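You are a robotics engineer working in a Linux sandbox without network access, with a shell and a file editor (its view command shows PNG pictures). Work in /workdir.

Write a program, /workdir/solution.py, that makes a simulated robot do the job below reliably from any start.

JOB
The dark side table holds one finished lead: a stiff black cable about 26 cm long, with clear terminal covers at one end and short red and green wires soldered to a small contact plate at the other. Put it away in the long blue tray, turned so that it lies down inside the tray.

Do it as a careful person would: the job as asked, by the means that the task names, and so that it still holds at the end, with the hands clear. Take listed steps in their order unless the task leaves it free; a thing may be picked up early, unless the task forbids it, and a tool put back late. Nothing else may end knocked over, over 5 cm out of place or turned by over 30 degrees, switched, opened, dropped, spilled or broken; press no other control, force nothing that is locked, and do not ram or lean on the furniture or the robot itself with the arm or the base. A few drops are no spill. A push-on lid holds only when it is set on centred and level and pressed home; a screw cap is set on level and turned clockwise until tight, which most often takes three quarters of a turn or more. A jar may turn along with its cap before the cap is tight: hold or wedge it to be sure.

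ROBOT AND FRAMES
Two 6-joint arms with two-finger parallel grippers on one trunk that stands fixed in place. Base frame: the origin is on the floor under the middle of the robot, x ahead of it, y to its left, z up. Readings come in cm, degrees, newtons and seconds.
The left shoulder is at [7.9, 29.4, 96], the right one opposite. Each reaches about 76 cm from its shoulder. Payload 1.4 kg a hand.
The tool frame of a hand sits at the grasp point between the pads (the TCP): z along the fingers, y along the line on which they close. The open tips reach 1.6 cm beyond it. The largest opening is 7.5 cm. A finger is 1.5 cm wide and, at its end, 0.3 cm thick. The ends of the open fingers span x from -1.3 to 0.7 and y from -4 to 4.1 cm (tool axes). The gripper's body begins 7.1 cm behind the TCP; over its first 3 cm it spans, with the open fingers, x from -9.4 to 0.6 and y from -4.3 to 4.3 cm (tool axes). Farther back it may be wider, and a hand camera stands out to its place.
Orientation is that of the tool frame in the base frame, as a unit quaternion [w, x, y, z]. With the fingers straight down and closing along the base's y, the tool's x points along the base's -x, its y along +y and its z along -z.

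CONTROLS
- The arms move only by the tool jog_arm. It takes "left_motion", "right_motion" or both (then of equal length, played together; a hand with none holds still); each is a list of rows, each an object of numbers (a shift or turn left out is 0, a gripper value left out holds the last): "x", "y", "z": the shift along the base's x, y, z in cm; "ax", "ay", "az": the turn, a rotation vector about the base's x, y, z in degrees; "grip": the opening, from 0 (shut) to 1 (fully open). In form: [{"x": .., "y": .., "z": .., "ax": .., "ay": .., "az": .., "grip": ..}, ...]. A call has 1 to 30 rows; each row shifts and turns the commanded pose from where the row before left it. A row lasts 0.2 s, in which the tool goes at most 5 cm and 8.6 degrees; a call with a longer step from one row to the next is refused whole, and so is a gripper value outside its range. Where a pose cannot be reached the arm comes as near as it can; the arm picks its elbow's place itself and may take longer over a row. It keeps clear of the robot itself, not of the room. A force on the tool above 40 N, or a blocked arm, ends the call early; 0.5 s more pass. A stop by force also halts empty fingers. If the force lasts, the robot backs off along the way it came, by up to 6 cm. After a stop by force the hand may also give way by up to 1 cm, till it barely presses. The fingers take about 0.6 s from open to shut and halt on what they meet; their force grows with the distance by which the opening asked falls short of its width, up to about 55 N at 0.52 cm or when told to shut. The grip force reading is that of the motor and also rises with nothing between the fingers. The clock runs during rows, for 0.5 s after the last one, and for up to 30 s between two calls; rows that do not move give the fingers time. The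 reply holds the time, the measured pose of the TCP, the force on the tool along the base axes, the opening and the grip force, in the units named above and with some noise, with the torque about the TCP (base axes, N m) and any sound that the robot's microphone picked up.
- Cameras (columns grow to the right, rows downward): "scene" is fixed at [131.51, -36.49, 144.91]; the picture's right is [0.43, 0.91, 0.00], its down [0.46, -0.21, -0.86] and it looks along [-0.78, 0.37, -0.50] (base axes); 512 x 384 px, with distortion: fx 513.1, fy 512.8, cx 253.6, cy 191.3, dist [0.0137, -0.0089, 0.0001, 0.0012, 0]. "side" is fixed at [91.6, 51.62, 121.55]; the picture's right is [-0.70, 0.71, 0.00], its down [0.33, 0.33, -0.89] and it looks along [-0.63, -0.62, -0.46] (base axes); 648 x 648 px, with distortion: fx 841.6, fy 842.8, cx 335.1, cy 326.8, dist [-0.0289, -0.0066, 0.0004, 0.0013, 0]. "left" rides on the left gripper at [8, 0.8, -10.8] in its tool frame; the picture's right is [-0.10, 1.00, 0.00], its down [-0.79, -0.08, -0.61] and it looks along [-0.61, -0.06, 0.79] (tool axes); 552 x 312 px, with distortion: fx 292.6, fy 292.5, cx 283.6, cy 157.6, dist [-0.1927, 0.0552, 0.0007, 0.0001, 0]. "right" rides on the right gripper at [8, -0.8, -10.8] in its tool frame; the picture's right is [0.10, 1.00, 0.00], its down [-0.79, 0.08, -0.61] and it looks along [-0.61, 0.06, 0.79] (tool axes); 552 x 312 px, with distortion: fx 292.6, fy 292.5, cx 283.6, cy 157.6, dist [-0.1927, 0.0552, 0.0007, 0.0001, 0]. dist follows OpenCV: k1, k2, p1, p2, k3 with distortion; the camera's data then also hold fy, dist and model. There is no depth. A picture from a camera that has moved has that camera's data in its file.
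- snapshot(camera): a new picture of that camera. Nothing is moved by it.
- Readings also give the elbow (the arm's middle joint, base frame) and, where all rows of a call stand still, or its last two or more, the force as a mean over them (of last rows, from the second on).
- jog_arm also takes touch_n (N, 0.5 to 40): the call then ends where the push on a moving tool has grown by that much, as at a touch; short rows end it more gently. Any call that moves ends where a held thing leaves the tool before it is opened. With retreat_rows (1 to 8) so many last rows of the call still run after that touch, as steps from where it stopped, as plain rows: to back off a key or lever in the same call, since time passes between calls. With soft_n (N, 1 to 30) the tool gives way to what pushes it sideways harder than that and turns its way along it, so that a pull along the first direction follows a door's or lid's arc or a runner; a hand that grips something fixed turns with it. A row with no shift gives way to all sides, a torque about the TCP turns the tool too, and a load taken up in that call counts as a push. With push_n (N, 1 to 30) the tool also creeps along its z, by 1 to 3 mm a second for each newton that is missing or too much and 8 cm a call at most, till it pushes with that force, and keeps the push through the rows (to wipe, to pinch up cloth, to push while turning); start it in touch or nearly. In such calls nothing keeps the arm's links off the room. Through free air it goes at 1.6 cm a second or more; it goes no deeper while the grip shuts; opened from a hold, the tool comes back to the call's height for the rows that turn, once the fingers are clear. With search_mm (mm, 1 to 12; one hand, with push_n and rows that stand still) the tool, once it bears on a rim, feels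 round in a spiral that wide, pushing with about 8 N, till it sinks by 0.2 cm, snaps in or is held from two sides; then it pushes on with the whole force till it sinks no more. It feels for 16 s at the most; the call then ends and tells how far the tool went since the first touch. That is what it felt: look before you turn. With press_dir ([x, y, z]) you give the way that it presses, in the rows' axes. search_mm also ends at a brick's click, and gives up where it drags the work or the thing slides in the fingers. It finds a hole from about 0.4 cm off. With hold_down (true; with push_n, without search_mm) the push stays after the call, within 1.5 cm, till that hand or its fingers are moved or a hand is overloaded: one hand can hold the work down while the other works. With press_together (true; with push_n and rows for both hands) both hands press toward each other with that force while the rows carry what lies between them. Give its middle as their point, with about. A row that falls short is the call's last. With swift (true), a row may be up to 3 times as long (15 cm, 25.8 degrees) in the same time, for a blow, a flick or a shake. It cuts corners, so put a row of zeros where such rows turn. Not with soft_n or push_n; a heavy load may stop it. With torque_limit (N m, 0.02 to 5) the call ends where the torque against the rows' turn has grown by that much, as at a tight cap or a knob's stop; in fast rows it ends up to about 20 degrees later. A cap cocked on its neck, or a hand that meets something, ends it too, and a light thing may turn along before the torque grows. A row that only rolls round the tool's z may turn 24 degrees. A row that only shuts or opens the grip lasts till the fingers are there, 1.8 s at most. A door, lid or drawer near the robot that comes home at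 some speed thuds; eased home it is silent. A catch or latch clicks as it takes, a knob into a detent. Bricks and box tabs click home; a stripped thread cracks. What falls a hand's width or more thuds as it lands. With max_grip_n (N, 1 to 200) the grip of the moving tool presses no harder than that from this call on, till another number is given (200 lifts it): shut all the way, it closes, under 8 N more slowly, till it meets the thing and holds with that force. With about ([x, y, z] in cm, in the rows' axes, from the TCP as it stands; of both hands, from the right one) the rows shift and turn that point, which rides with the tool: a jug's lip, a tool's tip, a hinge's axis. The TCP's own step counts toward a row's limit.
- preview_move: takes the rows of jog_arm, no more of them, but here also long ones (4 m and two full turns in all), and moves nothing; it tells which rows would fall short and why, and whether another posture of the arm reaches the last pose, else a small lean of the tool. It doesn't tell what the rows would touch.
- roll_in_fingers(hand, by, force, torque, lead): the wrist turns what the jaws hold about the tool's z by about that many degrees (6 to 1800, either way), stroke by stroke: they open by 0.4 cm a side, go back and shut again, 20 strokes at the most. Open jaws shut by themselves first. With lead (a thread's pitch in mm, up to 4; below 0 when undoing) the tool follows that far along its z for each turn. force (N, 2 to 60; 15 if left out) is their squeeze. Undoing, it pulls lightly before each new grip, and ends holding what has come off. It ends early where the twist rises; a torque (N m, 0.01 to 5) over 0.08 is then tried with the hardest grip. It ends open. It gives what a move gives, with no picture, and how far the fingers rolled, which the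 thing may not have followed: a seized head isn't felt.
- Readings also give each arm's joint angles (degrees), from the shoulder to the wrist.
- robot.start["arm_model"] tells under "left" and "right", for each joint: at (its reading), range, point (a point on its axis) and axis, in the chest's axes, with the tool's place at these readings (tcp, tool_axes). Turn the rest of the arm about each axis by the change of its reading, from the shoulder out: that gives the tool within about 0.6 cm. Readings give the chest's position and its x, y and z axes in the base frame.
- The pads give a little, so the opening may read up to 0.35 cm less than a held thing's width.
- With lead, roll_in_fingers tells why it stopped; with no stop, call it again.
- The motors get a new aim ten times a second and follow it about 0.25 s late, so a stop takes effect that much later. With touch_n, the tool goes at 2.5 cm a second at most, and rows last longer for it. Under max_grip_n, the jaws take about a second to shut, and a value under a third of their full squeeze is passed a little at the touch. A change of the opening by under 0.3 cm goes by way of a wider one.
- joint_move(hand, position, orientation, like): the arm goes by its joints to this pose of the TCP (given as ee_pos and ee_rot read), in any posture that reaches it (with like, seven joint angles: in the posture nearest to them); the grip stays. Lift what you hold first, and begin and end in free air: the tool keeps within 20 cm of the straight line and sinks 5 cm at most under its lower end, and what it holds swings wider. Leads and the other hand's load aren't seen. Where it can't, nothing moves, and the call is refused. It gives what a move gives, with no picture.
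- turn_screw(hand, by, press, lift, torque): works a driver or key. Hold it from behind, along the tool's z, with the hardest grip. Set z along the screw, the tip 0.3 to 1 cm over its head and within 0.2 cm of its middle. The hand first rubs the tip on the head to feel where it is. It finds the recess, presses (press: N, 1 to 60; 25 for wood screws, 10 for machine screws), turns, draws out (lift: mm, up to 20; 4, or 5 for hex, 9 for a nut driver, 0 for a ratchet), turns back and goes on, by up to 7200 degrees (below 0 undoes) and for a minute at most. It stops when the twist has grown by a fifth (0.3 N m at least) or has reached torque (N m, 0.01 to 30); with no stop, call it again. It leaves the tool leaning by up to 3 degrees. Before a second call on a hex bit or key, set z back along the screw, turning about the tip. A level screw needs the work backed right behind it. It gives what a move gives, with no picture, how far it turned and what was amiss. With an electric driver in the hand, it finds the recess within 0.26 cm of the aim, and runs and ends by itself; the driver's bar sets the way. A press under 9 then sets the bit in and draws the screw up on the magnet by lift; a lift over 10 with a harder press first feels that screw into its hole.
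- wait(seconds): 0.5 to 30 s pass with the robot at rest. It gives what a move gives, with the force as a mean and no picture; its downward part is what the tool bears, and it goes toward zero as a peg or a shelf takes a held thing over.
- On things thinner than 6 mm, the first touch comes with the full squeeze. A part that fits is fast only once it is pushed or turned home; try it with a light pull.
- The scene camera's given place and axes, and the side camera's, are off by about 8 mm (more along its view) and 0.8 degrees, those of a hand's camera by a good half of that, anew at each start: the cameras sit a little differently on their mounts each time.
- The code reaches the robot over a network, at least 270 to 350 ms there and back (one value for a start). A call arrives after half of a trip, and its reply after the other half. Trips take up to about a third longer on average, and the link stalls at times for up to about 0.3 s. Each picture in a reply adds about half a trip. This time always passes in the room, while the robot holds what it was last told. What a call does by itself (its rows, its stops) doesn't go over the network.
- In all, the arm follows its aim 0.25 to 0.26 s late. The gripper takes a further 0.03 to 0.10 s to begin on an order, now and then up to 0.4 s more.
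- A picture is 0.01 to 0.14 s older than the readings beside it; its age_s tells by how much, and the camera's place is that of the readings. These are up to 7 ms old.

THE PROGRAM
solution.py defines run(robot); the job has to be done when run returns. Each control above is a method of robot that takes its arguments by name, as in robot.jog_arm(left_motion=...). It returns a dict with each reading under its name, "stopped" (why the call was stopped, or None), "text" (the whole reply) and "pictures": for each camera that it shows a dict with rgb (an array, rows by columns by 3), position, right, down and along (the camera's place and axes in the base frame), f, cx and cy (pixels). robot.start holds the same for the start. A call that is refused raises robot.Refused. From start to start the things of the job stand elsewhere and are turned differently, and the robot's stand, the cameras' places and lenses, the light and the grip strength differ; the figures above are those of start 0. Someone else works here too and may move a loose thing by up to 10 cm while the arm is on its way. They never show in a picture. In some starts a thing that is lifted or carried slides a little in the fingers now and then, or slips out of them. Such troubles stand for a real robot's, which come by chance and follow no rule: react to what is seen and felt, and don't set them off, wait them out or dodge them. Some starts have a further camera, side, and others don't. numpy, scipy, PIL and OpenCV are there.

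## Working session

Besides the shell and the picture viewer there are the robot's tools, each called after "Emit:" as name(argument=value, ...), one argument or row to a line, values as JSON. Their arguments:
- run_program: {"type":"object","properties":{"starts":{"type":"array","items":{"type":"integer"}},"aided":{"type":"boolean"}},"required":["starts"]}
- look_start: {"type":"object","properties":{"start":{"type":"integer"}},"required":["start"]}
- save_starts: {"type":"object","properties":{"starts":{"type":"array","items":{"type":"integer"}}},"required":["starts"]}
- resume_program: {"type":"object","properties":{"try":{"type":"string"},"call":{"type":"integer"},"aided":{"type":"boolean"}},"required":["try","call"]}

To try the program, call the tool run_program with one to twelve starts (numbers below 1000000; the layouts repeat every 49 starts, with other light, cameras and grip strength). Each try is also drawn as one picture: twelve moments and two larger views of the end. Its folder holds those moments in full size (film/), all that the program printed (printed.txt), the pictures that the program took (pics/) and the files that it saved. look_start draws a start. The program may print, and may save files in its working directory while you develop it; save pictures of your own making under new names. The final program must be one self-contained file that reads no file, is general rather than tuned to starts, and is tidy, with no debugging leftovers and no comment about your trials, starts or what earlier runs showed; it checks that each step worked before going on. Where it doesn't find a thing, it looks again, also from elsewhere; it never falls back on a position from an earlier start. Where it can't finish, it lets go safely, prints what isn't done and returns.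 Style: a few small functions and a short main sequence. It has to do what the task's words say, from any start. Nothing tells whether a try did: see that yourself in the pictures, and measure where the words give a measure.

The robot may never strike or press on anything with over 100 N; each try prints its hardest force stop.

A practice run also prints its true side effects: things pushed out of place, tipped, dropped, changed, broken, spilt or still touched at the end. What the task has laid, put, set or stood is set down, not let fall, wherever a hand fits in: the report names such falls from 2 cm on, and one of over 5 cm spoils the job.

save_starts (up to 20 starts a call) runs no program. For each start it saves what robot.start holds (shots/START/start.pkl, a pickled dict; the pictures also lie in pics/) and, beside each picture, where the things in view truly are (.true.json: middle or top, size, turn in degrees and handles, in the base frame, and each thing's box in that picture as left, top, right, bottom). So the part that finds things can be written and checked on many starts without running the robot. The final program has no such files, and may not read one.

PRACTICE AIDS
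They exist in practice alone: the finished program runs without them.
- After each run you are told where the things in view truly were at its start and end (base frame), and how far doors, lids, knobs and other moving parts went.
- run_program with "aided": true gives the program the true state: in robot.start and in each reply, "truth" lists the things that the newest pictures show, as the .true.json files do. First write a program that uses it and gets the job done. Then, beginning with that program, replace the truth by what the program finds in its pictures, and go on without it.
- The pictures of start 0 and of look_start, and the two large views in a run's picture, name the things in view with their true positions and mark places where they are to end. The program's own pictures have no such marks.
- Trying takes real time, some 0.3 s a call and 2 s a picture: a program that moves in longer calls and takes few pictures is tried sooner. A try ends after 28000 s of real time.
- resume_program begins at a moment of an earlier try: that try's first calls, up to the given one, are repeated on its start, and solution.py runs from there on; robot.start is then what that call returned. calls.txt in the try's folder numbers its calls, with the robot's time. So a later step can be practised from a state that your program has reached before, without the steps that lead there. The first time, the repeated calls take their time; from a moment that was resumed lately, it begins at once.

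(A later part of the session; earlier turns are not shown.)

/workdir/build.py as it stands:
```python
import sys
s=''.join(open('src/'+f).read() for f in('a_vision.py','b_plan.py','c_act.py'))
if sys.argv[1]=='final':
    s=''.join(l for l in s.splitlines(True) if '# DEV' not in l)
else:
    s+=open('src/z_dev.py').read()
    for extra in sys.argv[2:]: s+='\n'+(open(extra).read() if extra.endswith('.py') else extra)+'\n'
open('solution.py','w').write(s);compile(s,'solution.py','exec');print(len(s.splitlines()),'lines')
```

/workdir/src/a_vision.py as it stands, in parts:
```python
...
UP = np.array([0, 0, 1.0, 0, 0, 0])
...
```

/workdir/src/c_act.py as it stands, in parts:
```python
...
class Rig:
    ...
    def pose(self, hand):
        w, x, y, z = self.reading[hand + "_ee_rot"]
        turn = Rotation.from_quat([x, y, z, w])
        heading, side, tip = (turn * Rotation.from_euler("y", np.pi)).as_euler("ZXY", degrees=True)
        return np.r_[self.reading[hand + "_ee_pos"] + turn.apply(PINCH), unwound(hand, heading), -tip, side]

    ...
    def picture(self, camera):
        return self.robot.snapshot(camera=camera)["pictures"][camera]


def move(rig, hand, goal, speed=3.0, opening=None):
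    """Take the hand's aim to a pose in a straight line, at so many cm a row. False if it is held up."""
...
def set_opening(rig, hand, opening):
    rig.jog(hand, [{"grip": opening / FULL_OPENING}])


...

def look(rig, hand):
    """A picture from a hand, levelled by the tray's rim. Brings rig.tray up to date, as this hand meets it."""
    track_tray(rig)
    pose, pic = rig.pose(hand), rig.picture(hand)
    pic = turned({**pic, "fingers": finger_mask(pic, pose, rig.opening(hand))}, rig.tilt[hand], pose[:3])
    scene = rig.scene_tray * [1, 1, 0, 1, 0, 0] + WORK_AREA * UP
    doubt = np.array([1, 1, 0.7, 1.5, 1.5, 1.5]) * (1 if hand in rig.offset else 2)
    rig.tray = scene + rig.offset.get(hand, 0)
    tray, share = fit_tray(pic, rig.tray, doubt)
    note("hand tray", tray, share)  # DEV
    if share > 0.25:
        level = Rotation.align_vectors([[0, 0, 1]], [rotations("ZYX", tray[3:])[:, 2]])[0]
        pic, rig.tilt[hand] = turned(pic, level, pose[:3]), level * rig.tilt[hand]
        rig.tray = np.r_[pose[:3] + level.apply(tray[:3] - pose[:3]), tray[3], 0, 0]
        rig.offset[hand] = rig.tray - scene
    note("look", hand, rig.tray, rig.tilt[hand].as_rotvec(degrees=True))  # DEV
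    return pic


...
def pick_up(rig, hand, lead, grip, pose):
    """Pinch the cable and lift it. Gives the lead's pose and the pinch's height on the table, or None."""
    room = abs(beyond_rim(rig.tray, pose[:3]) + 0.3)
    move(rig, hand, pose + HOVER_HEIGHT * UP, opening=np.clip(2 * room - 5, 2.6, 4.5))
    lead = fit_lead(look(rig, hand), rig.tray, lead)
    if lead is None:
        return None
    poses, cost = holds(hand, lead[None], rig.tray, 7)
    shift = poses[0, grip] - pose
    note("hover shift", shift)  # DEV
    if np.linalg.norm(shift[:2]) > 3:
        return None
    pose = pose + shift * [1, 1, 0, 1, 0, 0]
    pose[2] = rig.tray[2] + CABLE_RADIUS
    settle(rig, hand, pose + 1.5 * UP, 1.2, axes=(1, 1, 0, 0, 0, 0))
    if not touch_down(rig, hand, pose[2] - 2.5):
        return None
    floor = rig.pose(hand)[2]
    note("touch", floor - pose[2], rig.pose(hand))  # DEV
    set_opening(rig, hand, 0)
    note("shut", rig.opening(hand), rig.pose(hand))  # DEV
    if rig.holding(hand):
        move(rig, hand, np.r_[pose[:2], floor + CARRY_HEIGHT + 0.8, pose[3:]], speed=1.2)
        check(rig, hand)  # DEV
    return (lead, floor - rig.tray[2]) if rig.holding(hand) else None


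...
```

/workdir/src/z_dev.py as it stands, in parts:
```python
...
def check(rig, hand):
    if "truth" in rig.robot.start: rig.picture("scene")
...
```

Emit:
run_program(
  starts=[2,4,5,6,7,8,9,10],
  aided=true,
)

```text
start 2: the program ran to its end; ended at 58 s after 32 calls; force stops 0; side effects: none; picture: runs/006_start2/film.png
truly, at the start (base frame, cm): soldered lead middle [45.7, 0.3, 77.2], turned 11.0 degrees; done tray top [56.5, -13.6, 76.4], turned 24.0 degrees; spare notched contact plate middle [45.5, -41.0, 85.7], turned -135.0 degrees; rubber grommet middle [40.5, -45.9, 85.5], turned -135.0 degrees; top left small parts cabinet drawer middle [53.2, -39.5, 87.0], slid to 0.0 (shut 0.0, open 12.5); top second small parts cabinet drawer middle [48.6, -44.0, 87.0], slid to 0.0 (shut 0.0, open 12.5); blue finished-work tray middle [56.5, -13.6, 78.0], turned 24.0 degrees; spare notched contact plate middle [48.4, -43.8, 85.7], turned -110.0 degrees; rubber grommet middle [43.4, -47.1, 85.5], turned -135.0 degrees; top third small parts cabinet drawer middle [44.1, -48.6, 87.0], slid to 0.0 (shut 0.0, open 12.5); second left small parts cabinet drawer middle [53.2, -39.5, 79.7], slid to 0.0 (shut 0.0, open 12.5); rubber grommet middle [44.5, -49.9, 85.5], turned -135.0 degrees; second second small parts cabinet drawer middle [48.6, -44.0, 79.7], slid to 0.0 (shut 0.0, open 12.5); top right small parts cabinet drawer middle [39.5, -53.2, 87.0], slid to 0.0 (shut 0.0, open 12.5); sponge middle [31.8, -31.8, 63.6]; second third small parts cabinet drawer middle [44.1, -48.6, 79.7], slid to 0.0 (shut 0.0, open 12.5)
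truly, at the end (base frame, cm): soldered lead middle [55.2, -14.5, 77.6], turned 25.0 degrees; done tray top [56.3, -12.9, 76.4], turned 24.0 degrees; spare notched contact plate middle [45.5, -41.0, 85.7], turned -135.0 degrees; rubber grommet middle [40.5, -45.9, 85.5], turned -135.0 degrees; rubber grommet middle [43.4, -47.1, 85.5], turned -135.0 degrees; top second small parts cabinet drawer middle [48.6, -44.0, 87.0], slid to 0.0 (shut 0.0, open 12.5); top third small parts cabinet drawer middle [44.1, -48.6, 87.0], slid to 0.0 (shut 0.0, open 12.5); spare notched contact plate middle [48.4, -43.8, 85.7], turned -110.0 degrees; top left small parts cabinet drawer middle [53.2, -39.5, 87.0], slid to 0.0 (shut 0.0, open 12.5); top right small parts cabinet drawer middle [39.5, -53.2, 87.0], slid to 0.0 (shut 0.0, open 12.5); second second small parts cabinet drawer middle [48.6, -44.0, 79.7], slid to 0.0 (shut 0.0, open 12.5); second third small parts cabinet drawer middle [44.1, -48.6, 79.7], slid to 0.0 (shut 0.0, open 12.5); second left small parts cabinet drawer middle [53.2, -39.5, 79.7], slid to 0.0 (shut 0.0, open 12.5); second right small parts cabinet drawer middle [39.5, -53.2, 79.7], slid to 0.0 (shut 0.0, open 12.5); sponge middle [31.8, -31.8, 63.6]; blue finished-work tray middle [56.3, -12.9, 78.0], turned 24.0 degrees
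truly, parts that move: top left small parts cabinet drawer slides from 0 (shut) to 125 (open) mm: 0 at the start, 0 to 0 on the way, 0 at the end; top second small parts cabinet drawer slides from 0 (shut) to 125 (open) mm: 0 at the start, 0 to 0 on the way, 0 at the end; top third small parts cabinet drawer slides from 0 (shut) to 125 (open) mm: 0 at the start, 0 to 0 on the way, 0 at the end; second left small parts cabinet drawer slides from 0 (shut) to 125 (open) mm: 0 at the start, 0 to 0 on the way, 0 at the end; second second small parts cabinet drawer slides from 0 (shut) to 125 (open) mm: 0 at the start, 0 to 0 on the way, 0 at the end; top right small parts cabinet drawer slides from 0 (shut) to 125 (open) mm: 0 at the start, 0 to 0 on the way, 0 at the end; second third small parts cabinet drawer slides from 0 (shut) to 125 (open) mm: 0 at the start, 0 to 0 on the way, 0 at the end; third left small parts cabinet drawer slides from 0 (shut) to 125 (open) mm: 0 at the start, 0 to 0 on the way, 0 at the end
The lead lies in the tray.

start 4: the program ran to its end; ended at 59 s after 31 calls; force stops 0; side effects: none; picture: runs/006_start4/film.png
truly, at the start (base frame, cm): soldered lead middle [47.7, 7.0, 77.2], turned -120.0 degrees; done tray top [62.3, -4.9, 76.4], turned -130.0 degrees; spare notched contact plate middle [45.5, -33.9, 85.7], turned -135.0 degrees; rubber grommet middle [40.5, -38.9, 85.5], turned -135.0 degrees; top left small parts cabinet drawer middle [53.2, -32.4, 87.0], slid to 0.0 (shut 0.0, open 12.5); top second small parts cabinet drawer middle [48.6, -37.0, 87.0], slid to 0.0 (shut 0.0, open 12.5); spare notched contact plate middle [48.3, -36.7, 85.7], turned -110.0 degrees; rubber grommet middle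 [43.4, -40.0, 85.5], turned -135.0 degrees; top third small parts cabinet drawer middle [44.0, -41.5, 87.0], slid to 0.0 (shut 0.0, open 12.5); second left small parts cabinet drawer middle [53.2, -32.4, 79.7], slid to 0.0 (shut 0.0, open 12.5); second second small parts cabinet drawer middle [48.6, -37.0, 79.7], slid to 0.0 (shut 0.0, open 12.5); rubber grommet middle [44.5, -42.8, 85.5], turned -135.0 degrees; spare notched contact plate middle [51.2, -39.5, 85.7], turned -85.0 degrees; sponge middle [31.8, -24.7, 63.6]; blue finished-work tray middle [62.3, -4.9, 78.0], turned -130.0 degrees; top right small parts cabinet drawer middle [39.5, -46.1, 87.0], slid to 0.0 (shut 0.0, open 12.5)
truly, at the end (base frame, cm): soldered lead middle [62.8, -2.9, 77.6], turned -136.0 degrees; done tray top [62.5, -4.7, 76.4], turned -131.0 degrees; rubber grommet middle [40.5, -38.9, 85.5], turned -135.0 degrees; rubber grommet middle [43.4, -40.0, 85.5], turned -135.0 degrees; top third small parts cabinet drawer middle [44.0, -41.5, 87.0], slid to 0.0 (shut 0.0, open 12.5); top second small parts cabinet drawer middle [48.6, -37.0, 87.0], slid to 0.0 (shut 0.0, open 12.5); top right small parts cabinet drawer middle [39.5, -46.1, 87.0], slid to 0.0 (shut 0.0, open 12.5); top left small parts cabinet drawer middle [53.2, -32.4, 87.0], slid to 0.0 (shut 0.0, open 12.5); second third small parts cabinet drawer middle [44.0, -41.5, 79.7], slid to 0.0 (shut 0.0, open 12.5); second second small parts cabinet drawer middle [48.6, -37.0, 79.7], slid to 0.0 (shut 0.0, open 12.5); second right small parts cabinet drawer middle [39.5, -46.1, 79.7], slid to 0.0 (shut 0.0, open 12.5); second left small parts cabinet drawer middle [53.2, -32.4, 79.7], slid to 0.0 (shut 0.0, open 12.5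); sponge middle [31.8, -24.7, 63.6]; third third small parts cabinet drawer middle [44.0, -41.5, 72.4], slid to 0.0 (shut 0.0, open 12.5); third second small parts cabinet drawer middle [48.6, -37.0, 72.4], slid to 0.0 (shut 0.0, open 12.5); third right small parts cabinet drawer middle [39.5, -46.1, 72.4], slid to 0.0 (shut 0.0, open 12.5)
truly, parts that move: top left small parts cabinet drawer slides from 0 (shut) to 125 (open) mm: 0 at the start, 0 to 0 on the way, 0 at the end; top second small parts cabinet drawer slides from 0 (shut) to 125 (open) mm: 0 at the start, 0 to 0 on the way, 0 at the end; top third small parts cabinet drawer slides from 0 (shut) to 125 (open) mm: 0 at the start, 0 to 0 on the way, 0 at the end; second left small parts cabinet drawer slides from 0 (shut) to 125 (open) mm: 0 at the start, 0 to 0 on the way, 0 at the end; second second small parts cabinet drawer slides from 0 (shut) to 125 (open) mm: 0 at the start, 0 to 0 on the way, 0 at the end; top right small parts cabinet drawer slides from 0 (shut) to 125 (open) mm: 0 at the start, 0 to 0 on the way, 0 at the end; third left small parts cabinet drawer slides from 0 (shut) to 125 (open) mm: 0 at the start, 0 to 0 on the way, 0 at the end; second third small parts cabinet drawer slides from 0 (shut) to 125 (open) mm: 0 at the start, 0 to 0 on the way, 0 at the end
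The lead lies in the tray.

start 5: the program ran to its end; ended at 119 s after 56 calls; force stops 0; side effects: none; picture: runs/006_start5/film.png
truly, at the start (base frame, cm): soldered lead middle [56.9, 10.8, 77.2], turned -21.0 degrees; done tray top [64.5, -8.3, 76.4], turned -141.0 degrees; spare notched contact plate middle [49.1, -37.4, 85.7], turned -135.0 degrees; rubber grommet middle [44.1, -42.4, 85.5], turned -135.0 degrees; top left small parts cabinet drawer middle [56.7, -35.9, 87.0], slid to 0.0 (shut 0.0, open 12.5); sponge middle [35.4, -28.3, 63.6]; top second small parts cabinet drawer middle [52.1, -40.5, 87.0], slid to 0.0 (shut 0.0, open 12.5); spare notched contact plate middle [51.9, -40.2, 85.7], turned -110.0 degrees; rubber grommet middle [46.9, -43.5, 85.5], turned -135.0 degrees; top third small parts cabinet drawer middle [47.6, -45.1, 87.0], slid to 0.0 (shut 0.0, open 12.5); second left small parts cabinet drawer middle [56.7, -35.9, 79.7], slid to 0.0 (shut 0.0, open 12.5); second second small parts cabinet drawer middle [52.1, -40.5, 79.7], slid to 0.0 (shut 0.0, open 12.5); blue finished-work tray middle [64.5, -8.3, 78.0], turned -141.0 degrees; rubber grommet middle [48.0, -46.4, 85.5], turned -135.0 degrees; second third small parts cabinet drawer middle [47.6, -45.1, 79.7], slid to 0.0 (shut 0.0, open 12.5); top right small parts cabinet drawer middle [43.0, -49.6, 87.0], slid to 0.0 (shut 0.0, open 12.5)
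truly, at the end (base frame, cm): soldered lead middle [64.3, -8.5, 77.6], turned 34.0 degrees; done tray top [63.9, -7.8, 76.4], turned -142.0 degrees; rubber grommet middle [44.1, -42.4, 85.5], turned -135.0 degrees; top third small parts cabinet drawer middle [47.6, -45.1, 87.0], slid to 0.0 (shut 0.0, open 12.5); top right small parts cabinet drawer middle [43.0, -49.6, 87.0], slid to 0.0 (shut 0.0, open 12.5); top left small parts cabinet drawer middle [56.7, -35.9, 87.0], slid to 0.0 (shut 0.0, open 12.5); second third small parts cabinet drawer middle [47.6, -45.1, 79.7], slid to 0.0 (shut 0.0, open 12.5); second right small parts cabinet drawer middle [43.0, -49.6, 79.7], slid to 0.0 (shut 0.0, open 12.5); sponge middle [35.4, -28.3, 63.6]; second left small parts cabinet drawer middle [56.7, -35.9, 79.7], slid to 0.0 (shut 0.0, open 12.5); third third small parts cabinet drawer middle [47.6, -45.1, 72.4], slid to 0.0 (shut 0.0, open 12.5); third second small parts cabinet drawer middle [52.1, -40.5, 72.4], slid to 0.0 (shut 0.0, open 12.5); third right small parts cabinet drawer middle [43.0, -49.6, 72.4], slid to 0.0 (shut 0.0, open 12.5); third left small parts cabinet drawer middle [56.7, -35.9, 72.4], slid to 0.0 (shut 0.0, open 12.5)
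truly, parts that move: top left small parts cabinet drawer slides from 0 (shut) to 125 (open) mm: 0 at the start, 0 to 0 on the way, 0 at the end; top second small parts cabinet drawer slides from 0 (shut) to 125 (open) mm: 0 at the start, 0 to 0 on the way, 0 at the end; top third small parts cabinet drawer slides from 0 (shut) to 125 (open) mm: 0 at the start, 0 to 0 on the way, 0 at the end; second left small parts cabinet drawer slides from 0 (shut) to 125 (open) mm: 0 at the start, 0 to 0 on the way, 0 at the end; second second small parts cabinet drawer slides from 0 (shut) to 125 (open) mm: 0 at the start, 0 to 0 on the way, 0 at the end; second third small parts cabinet drawer slides from 0 (shut) to 125 (open) mm: 0 at the start, 0 to 0 on the way, 0 at the end; top right small parts cabinet drawer slides from 0 (shut) to 125 (open) mm: 0 at the start, 0 to 0 on the way, 0 at the end; second right small parts cabinet drawer slides from 0 (shut) to 125 (open) mm: 0 at the start, 0 to 0 on the way, 0 at the end
The lead lies in the tray.

start 6: the program ran to its end; ended at 67 s after 34 calls; force stops 0; side effects: none; picture: runs/006_start6/film.png
truly, at the start (base frame, cm): soldered lead middle [38.9, 5.8, 76.8], turned 159.0 degrees; done tray top [59.0, -8.8, 76.4], turned -135.0 degrees; spare notched contact plate middle [42.0, -37.4, 85.7], turned -135.0 degrees; top left small parts cabinet drawer middle [49.6, -35.9, 87.0], slid to 0.0 (shut 0.0, open 12.5); rubber grommet middle [37.0, -42.4, 85.5], turned -135.0 degrees; top second small parts cabinet drawer middle [45.1, -40.5, 87.0], slid to 0.0 (shut 0.0, open 12.5); spare notched contact plate middle [44.8, -40.3, 85.7], turned -110.0 degrees; rubber grommet middle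 [39.8, -43.5, 85.5], turned -135.0 degrees; second left small parts cabinet drawer middle [49.6, -35.9, 79.7], slid to 0.0 (shut 0.0, open 12.5); top third small parts cabinet drawer middle [40.5, -45.1, 87.0], slid to 0.0 (shut 0.0, open 12.5); second second small parts cabinet drawer middle [45.1, -40.5, 79.7], slid to 0.0 (shut 0.0, open 12.5); blue finished-work tray middle [59.0, -8.8, 78.0], turned -135.0 degrees; spare notched contact plate middle [47.6, -43.1, 85.7], turned -85.0 degrees; rubber grommet middle [41.0, -46.4, 85.5], turned -135.0 degrees; sponge middle [28.3, -28.3, 63.6]; second third small parts cabinet drawer middle [40.5, -45.1, 79.7], slid to 0.0 (shut 0.0, open 12.5)
truly, at the end (base frame, cm): soldered lead middle [57.1, -9.4, 77.6], turned -144.0 degrees; done tray top [60.1, -8.0, 76.4], turned -136.0 degrees; spare notched contact plate middle [42.0, -37.4, 85.7], turned -135.0 degrees; rubber grommet middle [37.0, -42.4, 85.5], turned -135.0 degrees; rubber grommet middle [39.8, -43.5, 85.5], turned -135.0 degrees; top second small parts cabinet drawer middle [45.1, -40.5, 87.0], slid to 0.0 (shut 0.0, open 12.5); top third small parts cabinet drawer middle [40.5, -45.1, 87.0], slid to 0.0 (shut 0.0, open 12.5); spare notched contact plate middle [44.8, -40.3, 85.7], turned -110.0 degrees; top left small parts cabinet drawer middle [49.6, -35.9, 87.0], slid to 0.0 (shut 0.0, open 12.5); top right small parts cabinet drawer middle [35.9, -49.6, 87.0], slid to 0.0 (shut 0.0, open 12.5); second second small parts cabinet drawer middle [45.1, -40.5, 79.7], slid to 0.0 (shut 0.0, open 12.5); second third small parts cabinet drawer middle [40.5, -45.1, 79.7], slid to 0.0 (shut 0.0, open 12.5); second left small parts cabinet drawer middle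 [49.6, -35.9, 79.7], slid to 0.0 (shut 0.0, open 12.5); second right small parts cabinet drawer middle [35.9, -49.6, 79.7], slid to 0.0 (shut 0.0, open 12.5); third second small parts cabinet drawer middle [45.1, -40.5, 72.4], slid to 0.0 (shut 0.0, open 12.5); sponge middle [28.3, -28.3, 63.6]
truly, parts that move: top left small parts cabinet drawer slides from 0 (shut) to 125 (open) mm: 0 at the start, 0 to 0 on the way, 0 at the end; top second small parts cabinet drawer slides from 0 (shut) to 125 (open) mm: 0 at the start, 0 to 0 on the way, 0 at the end; second left small parts cabinet drawer slides from 0 (shut) to 125 (open) mm: 0 at the start, 0 to 0 on the way, 0 at the end; top third small parts cabinet drawer slides from 0 (shut) to 125 (open) mm: 0 at the start, 0 to 0 on the way, 0 at the end; second second small parts cabinet drawer slides from 0 (shut) to 125 (open) mm: 0 at the start, 0 to 0 on the way, 0 at the end; second third small parts cabinet drawer slides from 0 (shut) to 125 (open) mm: 0 at the start, 0 to 0 on the way, 0 at the end; third left small parts cabinet drawer slides from 0 (shut) to 125 (open) mm: 0 at the start, 0 to 0 on the way, 0 at the end; top drawer slides from 0 (shut) to 315 (open) mm: 0 at the start, 0 to 0 on the way, 0 at the end
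The lead lies in the tray.

start 7: the program ran to its end; ended at 59 s after 32 calls; force stops 0; side effects: none; picture: runs/006_start7/film.png
truly, at the start (base frame, cm): soldered lead middle [46.0, 10.3, 77.2], turned 13.0 degrees; done tray top [57.5, -4.3, 76.4], turned 57.0 degrees; spare notched contact plate middle [45.5, -33.9, 85.7], turned -135.0 degrees; blue finished-work tray middle [57.5, -4.3, 78.0], turned 57.0 degrees; top left small parts cabinet drawer middle [53.2, -32.4, 87.0], slid to 0.0 (shut 0.0, open 12.5); rubber grommet middle [40.5, -38.9, 85.5], turned -135.0 degrees; top second small parts cabinet drawer middle [48.6, -37.0, 87.0], slid to 0.0 (shut 0.0, open 12.5); spare notched contact plate middle [48.4, -36.7, 85.7], turned -110.0 degrees; rubber grommet middle [43.4, -40.0, 85.5], turned -135.0 degrees; second left small parts cabinet drawer middle [53.2, -32.4, 79.7], slid to 0.0 (shut 0.0, open 12.5); sponge middle [31.8, -24.7, 63.6]; top third small parts cabinet drawer middle [44.1, -41.5, 87.0], slid to 0.0 (shut 0.0, open 12.5); second second small parts cabinet drawer middle [48.6, -37.0, 79.7], slid to 0.0 (shut 0.0, open 12.5); spare notched contact plate middle [51.2, -39.5, 85.7], turned -85.0 degrees; second third small parts cabinet drawer middle [44.1, -41.5, 79.7], slid to 0.0 (shut 0.0, open 12.5); third left small parts cabinet drawer middle [53.2, -32.4, 72.4], slid to 0.0 (shut 0.0, open 12.5)
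truly, at the end (base frame, cm): soldered lead middle [57.4, -5.3, 77.6], turned 58.0 degrees; done tray top [56.7, -3.8, 76.4], turned 58.0 degrees; spare notched contact plate middle [45.5, -33.9, 85.7], turned -135.0 degrees; top third small parts cabinet drawer middle [44.1, -41.5, 87.0], slid to 0.0 (shut 0.0, open 12.5); top right small parts cabinet drawer middle [39.5, -46.1, 87.0], slid to 0.0 (shut 0.0, open 12.5); top second small parts cabinet drawer middle [48.6, -37.0, 87.0], slid to 0.0 (shut 0.0, open 12.5); top left small parts cabinet drawer middle [53.2, -32.4, 87.0], slid to 0.0 (shut 0.0, open 12.5); second third small parts cabinet drawer middle [44.1, -41.5, 79.7], slid to 0.0 (shut 0.0, open 12.5); second right small parts cabinet drawer middle [39.5, -46.1, 79.7], slid to 0.0 (shut 0.0, open 12.5); second second small parts cabinet drawer middle [48.6, -37.0, 79.7], slid to 0.0 (shut 0.0, open 12.5); second left small parts cabinet drawer middle [53.2, -32.4, 79.7], slid to 0.0 (shut 0.0, open 12.5); sponge middle [31.8, -24.7, 63.6]; third third small parts cabinet drawer middle [44.1, -41.5, 72.4], slid to 0.0 (shut 0.0, open 12.5); third right small parts cabinet drawer middle [39.5, -46.1, 72.4], slid to 0.0 (shut 0.0, open 12.5); third second small parts cabinet drawer middle [48.6, -37.0, 72.4], slid to 0.0 (shut 0.0, open 12.5); third left small parts cabinet drawer middle [53.2, -32.4, 72.4], slid to 0.0 (shut 0.0, open 12.5)
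truly, parts that move: top left small parts cabinet drawer slides from 0 (shut) to 125 (open) mm: 0 at the start, 0 to 0 on the way, 0 at the end; top second small parts cabinet drawer slides from 0 (shut) to 125 (open) mm: 0 at the start, 0 to 0 on the way, 0 at the end; second left small parts cabinet drawer slides from 0 (shut) to 125 (open) mm: 0 at the start, 0 to 0 on the way, 0 at the end; top third small parts cabinet drawer slides from 0 (shut) to 125 (open) mm: 0 at the start, 0 to 0 on the way, 0 at the end; second second small parts cabinet drawer slides from 0 (shut) to 125 (open) mm: 0 at the start, 0 to 0 on the way, 0 at the end; second third small parts cabinet drawer slides from 0 (shut) to 125 (open) mm: 0 at the start, 0 to 0 on the way, 0 at the end; third left small parts cabinet drawer slides from 0 (shut) to 125 (open) mm: 0 at the start, 0 to 0 on the way, 0 at the end; kitchen scale tare button slides from 0 (shut) to 2 (open) mm: -0 at the start, -0 to -0 on the way, -0 at the end
The lead lies in the tray.

start 8: the program ran to its end; ended at 65 s after 33 calls; force stops 0; side effects: none; picture: runs/006_start8/film.png
truly, at the start (base frame, cm): soldered lead middle [30.4, 2.5, 77.0], turned -149.0 degrees; done tray top [52.7, -12.9, 76.4], turned 63.0 degrees; blue finished-work tray middle [52.7, -12.9, 78.0], turned 63.0 degrees; spare notched contact plate middle [38.4, -41.0, 85.7], turned -135.0 degrees; top left small parts cabinet drawer middle [46.1, -39.5, 87.0], slid to 0.0 (shut 0.0, open 12.5); top second small parts cabinet drawer middle [41.5, -44.0, 87.0], slid to 0.0 (shut 0.0, open 12.5); spare notched contact plate middle [41.3, -43.8, 85.7], turned -110.0 degrees; second left small parts cabinet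 drawer middle [46.1, -39.5, 79.7], slid to 0.0 (shut 0.0, open 12.5); second second small parts cabinet drawer middle [41.5, -44.0, 79.7], slid to 0.0 (shut 0.0, open 12.5); top third small parts cabinet drawer middle [37.0, -48.6, 87.0], slid to 0.0 (shut 0.0, open 12.5); third left small parts cabinet drawer middle [46.1, -39.5, 72.4], slid to 0.0 (shut 0.0, open 12.5); second third small parts cabinet drawer middle [37.0, -48.6, 79.7], slid to 0.0 (shut 0.0, open 12.5); third second small parts cabinet drawer middle [41.5, -44.0, 72.4], slid to 0.0 (shut 0.0, open 12.5); sponge middle [24.7, -31.8, 63.6]; top right small parts cabinet drawer middle [32.4, -53.2, 87.0], slid to 0.0 (shut 0.0, open 12.5); third third small parts cabinet drawer middle [37.0, -48.6, 72.4], slid to 0.0 (shut 0.0, open 12.5)
truly, at the end (base frame, cm): soldered lead middle [51.1, -12.8, 77.6], turned -127.0 degrees; done tray top [52.5, -12.6, 76.4], turned 63.0 degrees; spare notched contact plate middle [38.4, -41.0, 85.7], turned -135.0 degrees; rubber grommet middle [33.5, -45.9, 85.5], turned -135.0 degrees; top left small parts cabinet drawer middle [46.1, -39.5, 87.0], slid to 0.0 (shut 0.0, open 12.5); top second small parts cabinet drawer middle [41.5, -44.0, 87.0], slid to 0.0 (shut 0.0, open 12.5); spare notched contact plate middle [41.3, -43.8, 85.7], turned -110.0 degrees; rubber grommet middle [36.3, -47.1, 85.5], turned -135.0 degrees; top third small parts cabinet drawer middle [37.0, -48.6, 87.0], slid to 0.0 (shut 0.0, open 12.5); second left small parts cabinet drawer middle [46.1, -39.5, 79.7], slid to 0.0 (shut 0.0, open 12.5); top right small parts cabinet drawer middle [32.4, -53.2, 87.0], slid to 0.0 (shut 0.0, open 12.5); second second small parts cabinet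 drawer middle [41.5, -44.0, 79.7], slid to 0.0 (shut 0.0, open 12.5); second third small parts cabinet drawer middle [37.0, -48.6, 79.7], slid to 0.0 (shut 0.0, open 12.5); second right small parts cabinet drawer middle [32.4, -53.2, 79.7], slid to 0.0 (shut 0.0, open 12.5); blue finished-work tray middle [52.5, -12.6, 78.0], turned 63.0 degrees; third left small parts cabinet drawer middle [46.1, -39.5, 72.4], slid to 0.0 (shut 0.0, open 12.5)
truly, parts that move: top left small parts cabinet drawer slides from 0 (shut) to 125 (open) mm: 0 at the start, 0 to 0 on the way, 0 at the end; top second small parts cabinet drawer slides from 0 (shut) to 125 (open) mm: 0 at the start, 0 to 0 on the way, 0 at the end; second left small parts cabinet drawer slides from 0 (shut) to 125 (open) mm: 0 at the start, 0 to 0 on the way, 0 at the end; second second small parts cabinet drawer slides from 0 (shut) to 125 (open) mm: 0 at the start, 0 to 0 on the way, 0 at the end; top third small parts cabinet drawer slides from 0 (shut) to 125 (open) mm: 0 at the start, 0 to 0 on the way, 0 at the end; third left small parts cabinet drawer slides from 0 (shut) to 125 (open) mm: 0 at the start, 0 to 0 on the way, 0 at the end; second third small parts cabinet drawer slides from 0 (shut) to 125 (open) mm: 0 at the start, 0 to 0 on the way, 0 at the end; third second small parts cabinet drawer slides from 0 (shut) to 125 (open) mm: 0 at the start, 0 to 0 on the way, 0 at the end
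The lead lies in the tray.

start 9: the program ran to its end; ended at 63 s after 33 calls; force stops 0; side effects: none; picture: runs/006_start9/film.png
truly, at the start (base frame, cm): soldered lead middle [52.3, 8.8, 77.2], turned 16.0 degrees; done tray top [55.7, -5.2, 76.4], turned 46.0 degrees; spare notched contact plate middle [45.5, -33.9, 85.7], turned -135.0 degrees; rubber grommet middle [40.5, -38.9, 85.5], turned -135.0 degrees; top second small parts cabinet drawer middle [48.6, -37.0, 87.0], slid to 0.0 (shut 0.0, open 12.5); rubber grommet middle [43.4, -40.0, 85.5], turned -135.0 degrees; top left small parts cabinet drawer middle [53.2, -32.4, 87.0], slid to 0.0 (shut 0.0, open 12.5); spare notched contact plate middle [48.4, -36.7, 85.7], turned -110.0 degrees; blue finished-work tray middle [55.7, -5.2, 78.0], turned 46.0 degrees; top third small parts cabinet drawer middle [44.1, -41.5, 87.0], slid to 0.0 (shut 0.0, open 12.5); rubber grommet middle [44.5, -42.8, 85.5], turned -135.0 degrees; top right small parts cabinet drawer middle [39.5, -46.1, 87.0], slid to 0.0 (shut 0.0, open 12.5); sponge middle [31.8, -24.7, 63.6]; second second small parts cabinet drawer middle [48.6, -37.0, 79.7], slid to 0.0 (shut 0.0, open 12.5); second left small parts cabinet drawer middle [53.2, -32.4, 79.7], slid to 0.0 (shut 0.0, open 12.5); second third small parts cabinet drawer middle [44.1, -41.5, 79.7], slid to 0.0 (shut 0.0, open 12.5)
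truly, at the end (base frame, cm): soldered lead middle [53.6, -8.1, 77.6], turned 41.0 degrees; done tray top [54.9, -4.7, 76.4], turned 45.0 degrees; rubber grommet middle [40.5, -38.9, 85.5], turned -135.0 degrees; spare notched contact plate middle [45.5, -33.9, 85.7], turned -135.0 degrees; top third small parts cabinet drawer middle [44.1, -41.5, 87.0], slid to 0.0 (shut 0.0, open 12.5); top right small parts cabinet drawer middle [39.5, -46.1, 87.0], slid to 0.0 (shut 0.0, open 12.5); top second small parts cabinet drawer middle [48.6, -37.0, 87.0], slid to 0.0 (shut 0.0, open 12.5); spare notched contact plate middle [48.4, -36.7, 85.7], turned -110.0 degrees; top left small parts cabinet drawer middle [53.2, -32.4, 87.0], slid to 0.0 (shut 0.0, open 12.5); second third small parts cabinet drawer middle [44.1, -41.5, 79.7], slid to 0.0 (shut 0.0, open 12.5); spare notched contact plate middle [51.2, -39.5, 85.7], turned -85.0 degrees; second right small parts cabinet drawer middle [39.5, -46.1, 79.7], slid to 0.0 (shut 0.0, open 12.5); second second small parts cabinet drawer middle [48.6, -37.0, 79.7], slid to 0.0 (shut 0.0, open 12.5); second left small parts cabinet drawer middle [53.2, -32.4, 79.7], slid to 0.0 (shut 0.0, open 12.5); sponge middle [31.8, -24.7, 63.6]; third third small parts cabinet drawer middle [44.1, -41.5, 72.4], slid to 0.0 (shut 0.0, open 12.5)
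truly, parts that move: top second small parts cabinet drawer slides from 0 (shut) to 125 (open) mm: 0 at the start, 0 to 0 on the way, 0 at the end; top left small parts cabinet drawer slides from 0 (shut) to 125 (open) mm: 0 at the start, 0 to 0 on the way, 0 at the end; top third small parts cabinet drawer slides from 0 (shut) to 125 (open) mm: 0 at the start, 0 to 0 on the way, 0 at the end; top right small parts cabinet drawer slides from 0 (shut) to 125 (open) mm: 0 at the start, 0 to 0 on the way, 0 at the end; second second small parts cabinet drawer slides from 0 (shut) to 125 (open) mm: 0 at the start, 0 to 0 on the way, 0 at the end; second left small parts cabinet drawer slides from 0 (shut) to 125 (open) mm: 0 at the start, 0 to 0 on the way, 0 at the end; second third small parts cabinet drawer slides from 0 (shut) to 125 (open) mm: 0 at the start, 0 to 0 on the way, 0 at the end; second right small parts cabinet drawer slides from 0 (shut) to 125 (open) mm: 0 at the start, 0 to 0 on the way, 0 at the end
The lead lies in the tray.

start 10: the program ran to its end; ended at 64 s after 33 calls; force stops 0; side effects: none; picture: runs/006_start10/film.png
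truly, at the start (base frame, cm): soldered lead middle [31.3, 5.3, 77.2], turned -144.0 degrees; done tray top [55.5, -12.4, 76.4], turned -135.0 degrees; spare notched contact plate middle [38.5, -41.0, 85.7], turned -135.0 degrees; blue finished-work tray middle [55.5, -12.4, 78.0], turned -135.0 degrees; top left small parts cabinet drawer middle [46.1, -39.5, 87.0], slid to 0.0 (shut 0.0, open 12.5); top second small parts cabinet drawer middle [41.5, -44.0, 87.0], slid to 0.0 (shut 0.0, open 12.5); second left small parts cabinet drawer middle [46.1, -39.5, 79.7], slid to 0.0 (shut 0.0, open 12.5); second second small parts cabinet drawer middle [41.5, -44.0, 79.7], slid to 0.0 (shut 0.0, open 12.5); sponge middle [24.8, -31.8, 63.6]; third left small parts cabinet drawer middle [46.1, -39.5, 72.4], slid to 0.0 (shut 0.0, open 12.5); second third small parts cabinet drawer middle [37.0, -48.6, 79.7], slid to 0.0 (shut 0.0, open 12.5); third second small parts cabinet drawer middle [41.5, -44.0, 72.4], slid to 0.0 (shut 0.0, open 12.5); third third small parts cabinet drawer middle [37.0, -48.6, 72.4], slid to 0.0 (shut 0.0, open 12.5); bottom left small parts cabinet drawer middle [46.1, -39.5, 65.1], slid to 0.0 (shut 0.0, open 12.5); bottom second small parts cabinet drawer middle [41.5, -44.0, 65.1], slid to 0.0 (shut 0.0, open 12.5)
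truly, at the end (base frame, cm): soldered lead middle [54.7, -13.7, 77.6], turned -143.0 degrees; done tray top [56.1, -12.9, 76.4], turned -135.0 degrees; spare notched contact plate middle [38.5, -41.0, 85.7], turned -135.0 degrees; rubber grommet middle [33.5, -45.9, 85.5], turned -135.0 degrees; top left small parts cabinet drawer middle [46.1, -39.5, 87.0], slid to 0.0 (shut 0.0, open 12.5); top second small parts cabinet drawer middle [41.5, -44.0, 87.0], slid to 0.0 (shut 0.0, open 12.5); spare notched contact plate middle [41.3, -43.8, 85.7], turned -110.0 degrees; rubber grommet middle [36.3, -47.1, 85.5], turned -135.0 degrees; top third small parts cabinet drawer middle [37.0, -48.6, 87.0], slid to 0.0 (shut 0.0, open 12.5); top right small parts cabinet drawer middle [32.4, -53.2, 87.0], slid to 0.0 (shut 0.0, open 12.5); second left small parts cabinet drawer middle [46.1, -39.5, 79.7], slid to 0.0 (shut 0.0, open 12.5); second second small parts cabinet drawer middle [41.5, -44.0, 79.7], slid to 0.0 (shut 0.0, open 12.5); second third small parts cabinet drawer middle [37.0, -48.6, 79.7], slid to 0.0 (shut 0.0, open 12.5); second right small parts cabinet drawer middle [32.4, -53.2, 79.7], slid to 0.0 (shut 0.0, open 12.5); third left small parts cabinet drawer middle [46.1, -39.5, 72.4], slid to 0.0 (shut 0.0, open 12.5); third second small parts cabinet drawer middle [41.5, -44.0, 72.4], slid to 0.0 (shut 0.0, open 12.5)
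truly, parts that move: top left small parts cabinet drawer slides from 0 (shut) to 125 (open) mm: 0 at the start, 0 to 0 on the way, 0 at the end; top second small parts cabinet drawer slides from 0 (shut) to 125 (open) mm: 0 at the start, 0 to 0 on the way, 0 at the end; second left small parts cabinet drawer slides from 0 (shut) to 125 (open) mm: 0 at the start, 0 to 0 on the way, 0 at the end; second second small parts cabinet drawer slides from 0 (shut) to 125 (open) mm: 0 at the start, 0 to 0 on the way, 0 at the end; third left small parts cabinet drawer slides from 0 (shut) to 125 (open) mm: 0 at the start, 0 to 0 on the way, 0 at the end; second third small parts cabinet drawer slides from 0 (shut) to 125 (open) mm: 0 at the start, 0 to 0 on the way, 0 at the end; third second small parts cabinet drawer slides from 0 (shut) to 125 (open) mm: 0 at the start, 0 to 0 on the way, 0 at the end; third third small parts cabinet drawer slides from 0 (shut) to 125 (open) mm: 0 at the start, 0 to 0 on the way, 0 at the end
The lead lies in the tray.
```

```bash
cd /workdir; for n in 2 4 5 6 7 8 9 10; do echo == $n; grep -E "TRUTH|touch|hover|STOP|SOUND" runs/006_start$n/notes.txt | cut -c1-150; done
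```

```text
== 2
   TRUTH 1 ([45.7, 0.3, 77.2], 11.0, 55) ([56.5, -13.6, 78.0], 24.0, 0)
hover shift [ 1.8  0.8 -1.3 -2.  -0.8  0. ]
touch 0.41 [46.3  3.4 76.7 16.6 15.9  0.6]
   TRUTH 17 ([45.0, 0.4, 82.7], 16.0, 51) ([56.5, -13.6, 78.0], 24.0, 0)
   TRUTH 19 ([54.7, -15.0, 83.4], 25.0, 53) ([56.5, -13.6, 78.0], 24.0, 0)
touch [ 0.2  0.1 -0.6 -0.1  0.6  0.3] 0.50
   TRUTH 26 ([55.3, -15.1, 77.8], 26.0, 49) ([56.5, -13.6, 78.0], 24.0, 0)
   TRUTH 30 ([55.2, -14.5, 77.6], 25.0, 54) ([56.3, -12.9, 78.0], 24.0, 0)
== 4
   TRUTH 1 ([47.7, 7.0, 77.2], -120.0, 55) ([62.3, -4.9, 78.0], -130.0, 0)
hover shift [ 0.2 -1.3  0.4  1.  -1.6  0. ]
touch -0.19 [46.9  2.7 76.4 60.3 26.6 -0.7]
   TRUTH 18 ([46.7, 6.9, 82.5], -119.0, 50) ([62.3, -4.9, 78.0], -130.0, 0)
   TRUTH 20 ([62.4, -2.6, 83.5], -138.0, 65) ([62.3, -4.9, 78.0], -130.0, 0)
   TRUTH 21 ([62.4, -2.7, 83.6], -138.0, 65) ([62.3, -4.9, 78.0], -130.0, 0)
touch [ 0.4  0.4  0.9 -0.5  1.6 -0.7] 0.46
   TRUTH 25 ([62.9, -2.9, 78.2], -137.0, 65) ([62.5, -4.7, 78.0], -131.0, 0)
   TRUTH 29 ([62.8, -2.9, 77.6], -136.0, 55) ([62.5, -4.7, 78.0], -131.0, 0)
== 5
   TRUTH 1 ([56.9, 10.8, 77.2], -21.0, 55) ([64.5, -8.3, 78.0], -141.0, 0)
hover shift [ 1.2 -1.  -0.3 -1.6  0.   0. ]
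touch 0.69 [ 59.   12.3  76.4 -15.5  19.7  -0.1]
   TRUTH 17 ([56.3, 11.3, 82.9], -18.0, 53) ([64.5, -8.3, 78.0], -141.0, 0)
touch [ 0.3 -0.1  0.1 -0.3  0.4 -0.5] 0.50
   TRUTH 23 ([53.8, 4.5, 77.4], 19.0, 48) ([64.5, -8.3, 78.0], -141.0, 0)
   TRUTH 27 ([53.8, 4.4, 77.2], 18.0, 55) None
   TRUTH 30 ([53.8, 4.4, 77.2], 18.0, 55) ([64.5, -8.3, 78.0], -141.0, 0)
hover shift [ 1.   0.  -0.6 -0.1 -0.7  0. ]
touch -0.01 [50.5  4.8 76.7 31.5 24.2  0. ]
   TRUTH 43 ([53.1, 4.2, 82.3], 18.0, 49) ([64.5, -8.3, 78.0], -141.0, 0)
   TRUTH 45 ([63.6, -8.3, 83.9], 35.0, 37) ([64.5, -8.3, 78.0], -141.0, 0)
touch [ 0.3  0.3  0.7 -0.5  1.  -0.4] 0.47
   TRUTH 50 ([64.4, -8.5, 78.2], 36.0, 37) ([64.5, -8.3, 78.0], -141.0, 0)
   TRUTH 54 ([64.3, -8.5, 77.6], 34.0, 54) ([63.9, -7.8, 78.0], -142.0, 0)
== 6
   TRUTH 1 ([38.9, 5.8, 76.8], 159.0, 78) ([59.0, -8.8, 78.0], -135.0, 0)
hover shift [ 2.  -1.7 -0.7  2.2  1.3  0. ]
touch 1.54 [ 38.2   6.1  76.9 -19.   19.6   0.8]
   TRUTH 15 ([38.6, 5.7, 82.6], 159.0, 56) ([59.0, -8.8, 78.0], -135.0, 0)
   TRUTH 17 ([57.5, -11.0, 83.2], -145.0, 58) ([59.0, -8.8, 78.0], -135.0, 0)
   TRUTH 20 ([56.9, -9.9, 84.1], -144.0, 57) ([59.0, -8.8, 78.0], -135.0, 0)
touch [ 1.   0.3 -0.8 -0.4  2.3 -0.7] 0.45
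   TRUTH 28 ([57.4, -9.5, 77.8], -144.0, 56) ([60.4, -8.1, 78.0], -136.0, 0)
   TRUTH 32 ([57.1, -9.4, 77.6], -144.0, 54) ([60.1, -8.0, 78.0], -136.0, 0)
== 7
   TRUTH 1 ([46.0, 10.3, 77.2], 13.0, 55) ([57.5, -4.3, 78.0], 57.0, 0)
hover shift [ 2.4 -0.4 -0.4 -0.  -0.5  5. ]
touch -0.05 [44.9 11.8 76.9 25.6 24.   0.4]
   TRUTH 18 ([45.7, 9.8, 82.9], 18.0, 52) ([57.5, -4.3, 78.0], 57.0, 0)
   TRUTH 20 ([57.5, -4.9, 83.8], 57.0, 49) ([57.5, -4.3, 78.0], 57.0, 0)
touch [ 0.2  0.2  0.1 -0.3  0.3 -0.9] 0.47
   TRUTH 26 ([58.1, -5.6, 77.8], 59.0, 48) ([57.6, -4.3, 78.0], 57.0, 0)
   TRUTH 30 ([57.4, -5.3, 77.6], 58.0, 55) ([56.7, -3.8, 78.0], 58.0, 0)
== 8
   TRUTH 1 ([30.4, 2.5, 77.0], -149.0, 64) ([52.7, -12.9, 78.0], 63.0, 0)
hover shift [ 1.8  0.6 -1.4  0.2 -1.4  0. ]
touch 0.12 [32.2  2.5 76.3 35.3 11.8  0.3]
   TRUTH 18 ([29.8, 2.6, 83.1], -151.0, 47) ([52.7, -12.9, 78.0], 63.0, 0)
   TRUTH 20 ([52.1, -12.9, 83.6], -129.0, 53) ([52.7, -12.9, 78.0], 63.0, 0)
touch [ 0.5  0.4 -0.2  0.   1.5 -1. ] 0.49
   TRUTH 27 ([51.8, -12.9, 78.1], -126.0, 48) ([53.0, -12.6, 78.0], 63.0, 0)
   TRUTH 31 ([51.1, -12.8, 77.6], -127.0, 54) ([52.5, -12.6, 78.0], 63.0, 0)
== 9
   TRUTH 1 ([52.3, 8.8, 77.2], 16.0, 55) ([55.7, -5.2, 78.0], 46.0, 0)
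hover shift [ 1.4  1.2 -0.8 -0.7 -1.1  0. ]
touch -0.16 [53.1  9.9 76.6 17.9 15.3 -0.8]
   TRUTH 18 ([52.0, 9.4, 82.7], 18.0, 50) ([55.7, -5.2, 78.0], 46.0, 0)
   TRUTH 20 ([54.0, -7.3, 83.7], 45.0, 30) ([55.7, -5.2, 78.0], 46.0, 0)
touch [ 0.7 -0.4 -0.1 -0.4 -0.  -1.8] 0.50
   TRUTH 27 ([54.1, -8.3, 78.3], 47.0, 29) ([56.0, -5.4, 78.0], 47.0, 0)
   TRUTH 31 ([53.6, -8.1, 77.6], 41.0, 55) ([54.9, -4.7, 78.0], 45.0, 0)
== 10
   TRUTH 1 ([31.3, 5.3, 77.2], -144.0, 55) ([55.5, -12.4, 78.0], -135.0, 0)
hover shift [ 1.2  0.9 -0.9  0.1  0.1  0. ]
touch 0.49 [32.4  5.1 76.6 35.9 14.7  0.4]
   TRUTH 17 ([30.9, 4.4, 82.8], -146.0, 51) ([55.5, -12.4, 78.0], -135.0, 0)
   TRUTH 19 ([54.4, -13.1, 83.6], -144.0, 50) ([55.5, -12.4, 78.0], -135.0, 0)
touch [ 0.3  0.1 -0.6 -0.5  0.8 -0.5] 0.46
   TRUTH 27 ([54.4, -13.2, 77.7], -143.0, 50) ([55.5, -12.4, 78.0], -135.0, 0)
   TRUTH 31 ([54.7, -13.7, 77.6], -143.0, 54) ([56.1, -12.9, 78.0], -135.0, 0)
```

```bash
cd /workdir && python3 - <<'EOF'
s=open('src/c_act.py').read()
s=s.replace("""    check(rig, hand)  # DEV
    set_opening(rig, hand, 2.6)
""","""    move(rig, hand, rig.aim[hand] + (rig.pose(hand) - rig.aim[hand] + 0.9) * UP)
    check(rig, hand)  # DEV
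    set_opening(rig, hand, 2.2)
""")
s=s.replace("""    set_opening(rig, hand, 0)
""","""    rig.picture(hand)  # DEV
    set_opening(rig, hand, 0)
""")
s=s.replace("""        look(rig, hand)
        if np.linalg""","""        look(rig, hand)
        rig.picture("side") if "side" in rig.fixed_cameras else 0  # DEV
        if np.linalg""")
open('src/c_act.py','w').write(s)
EOF
python3 build.py dev
```

```text
626 lines
```

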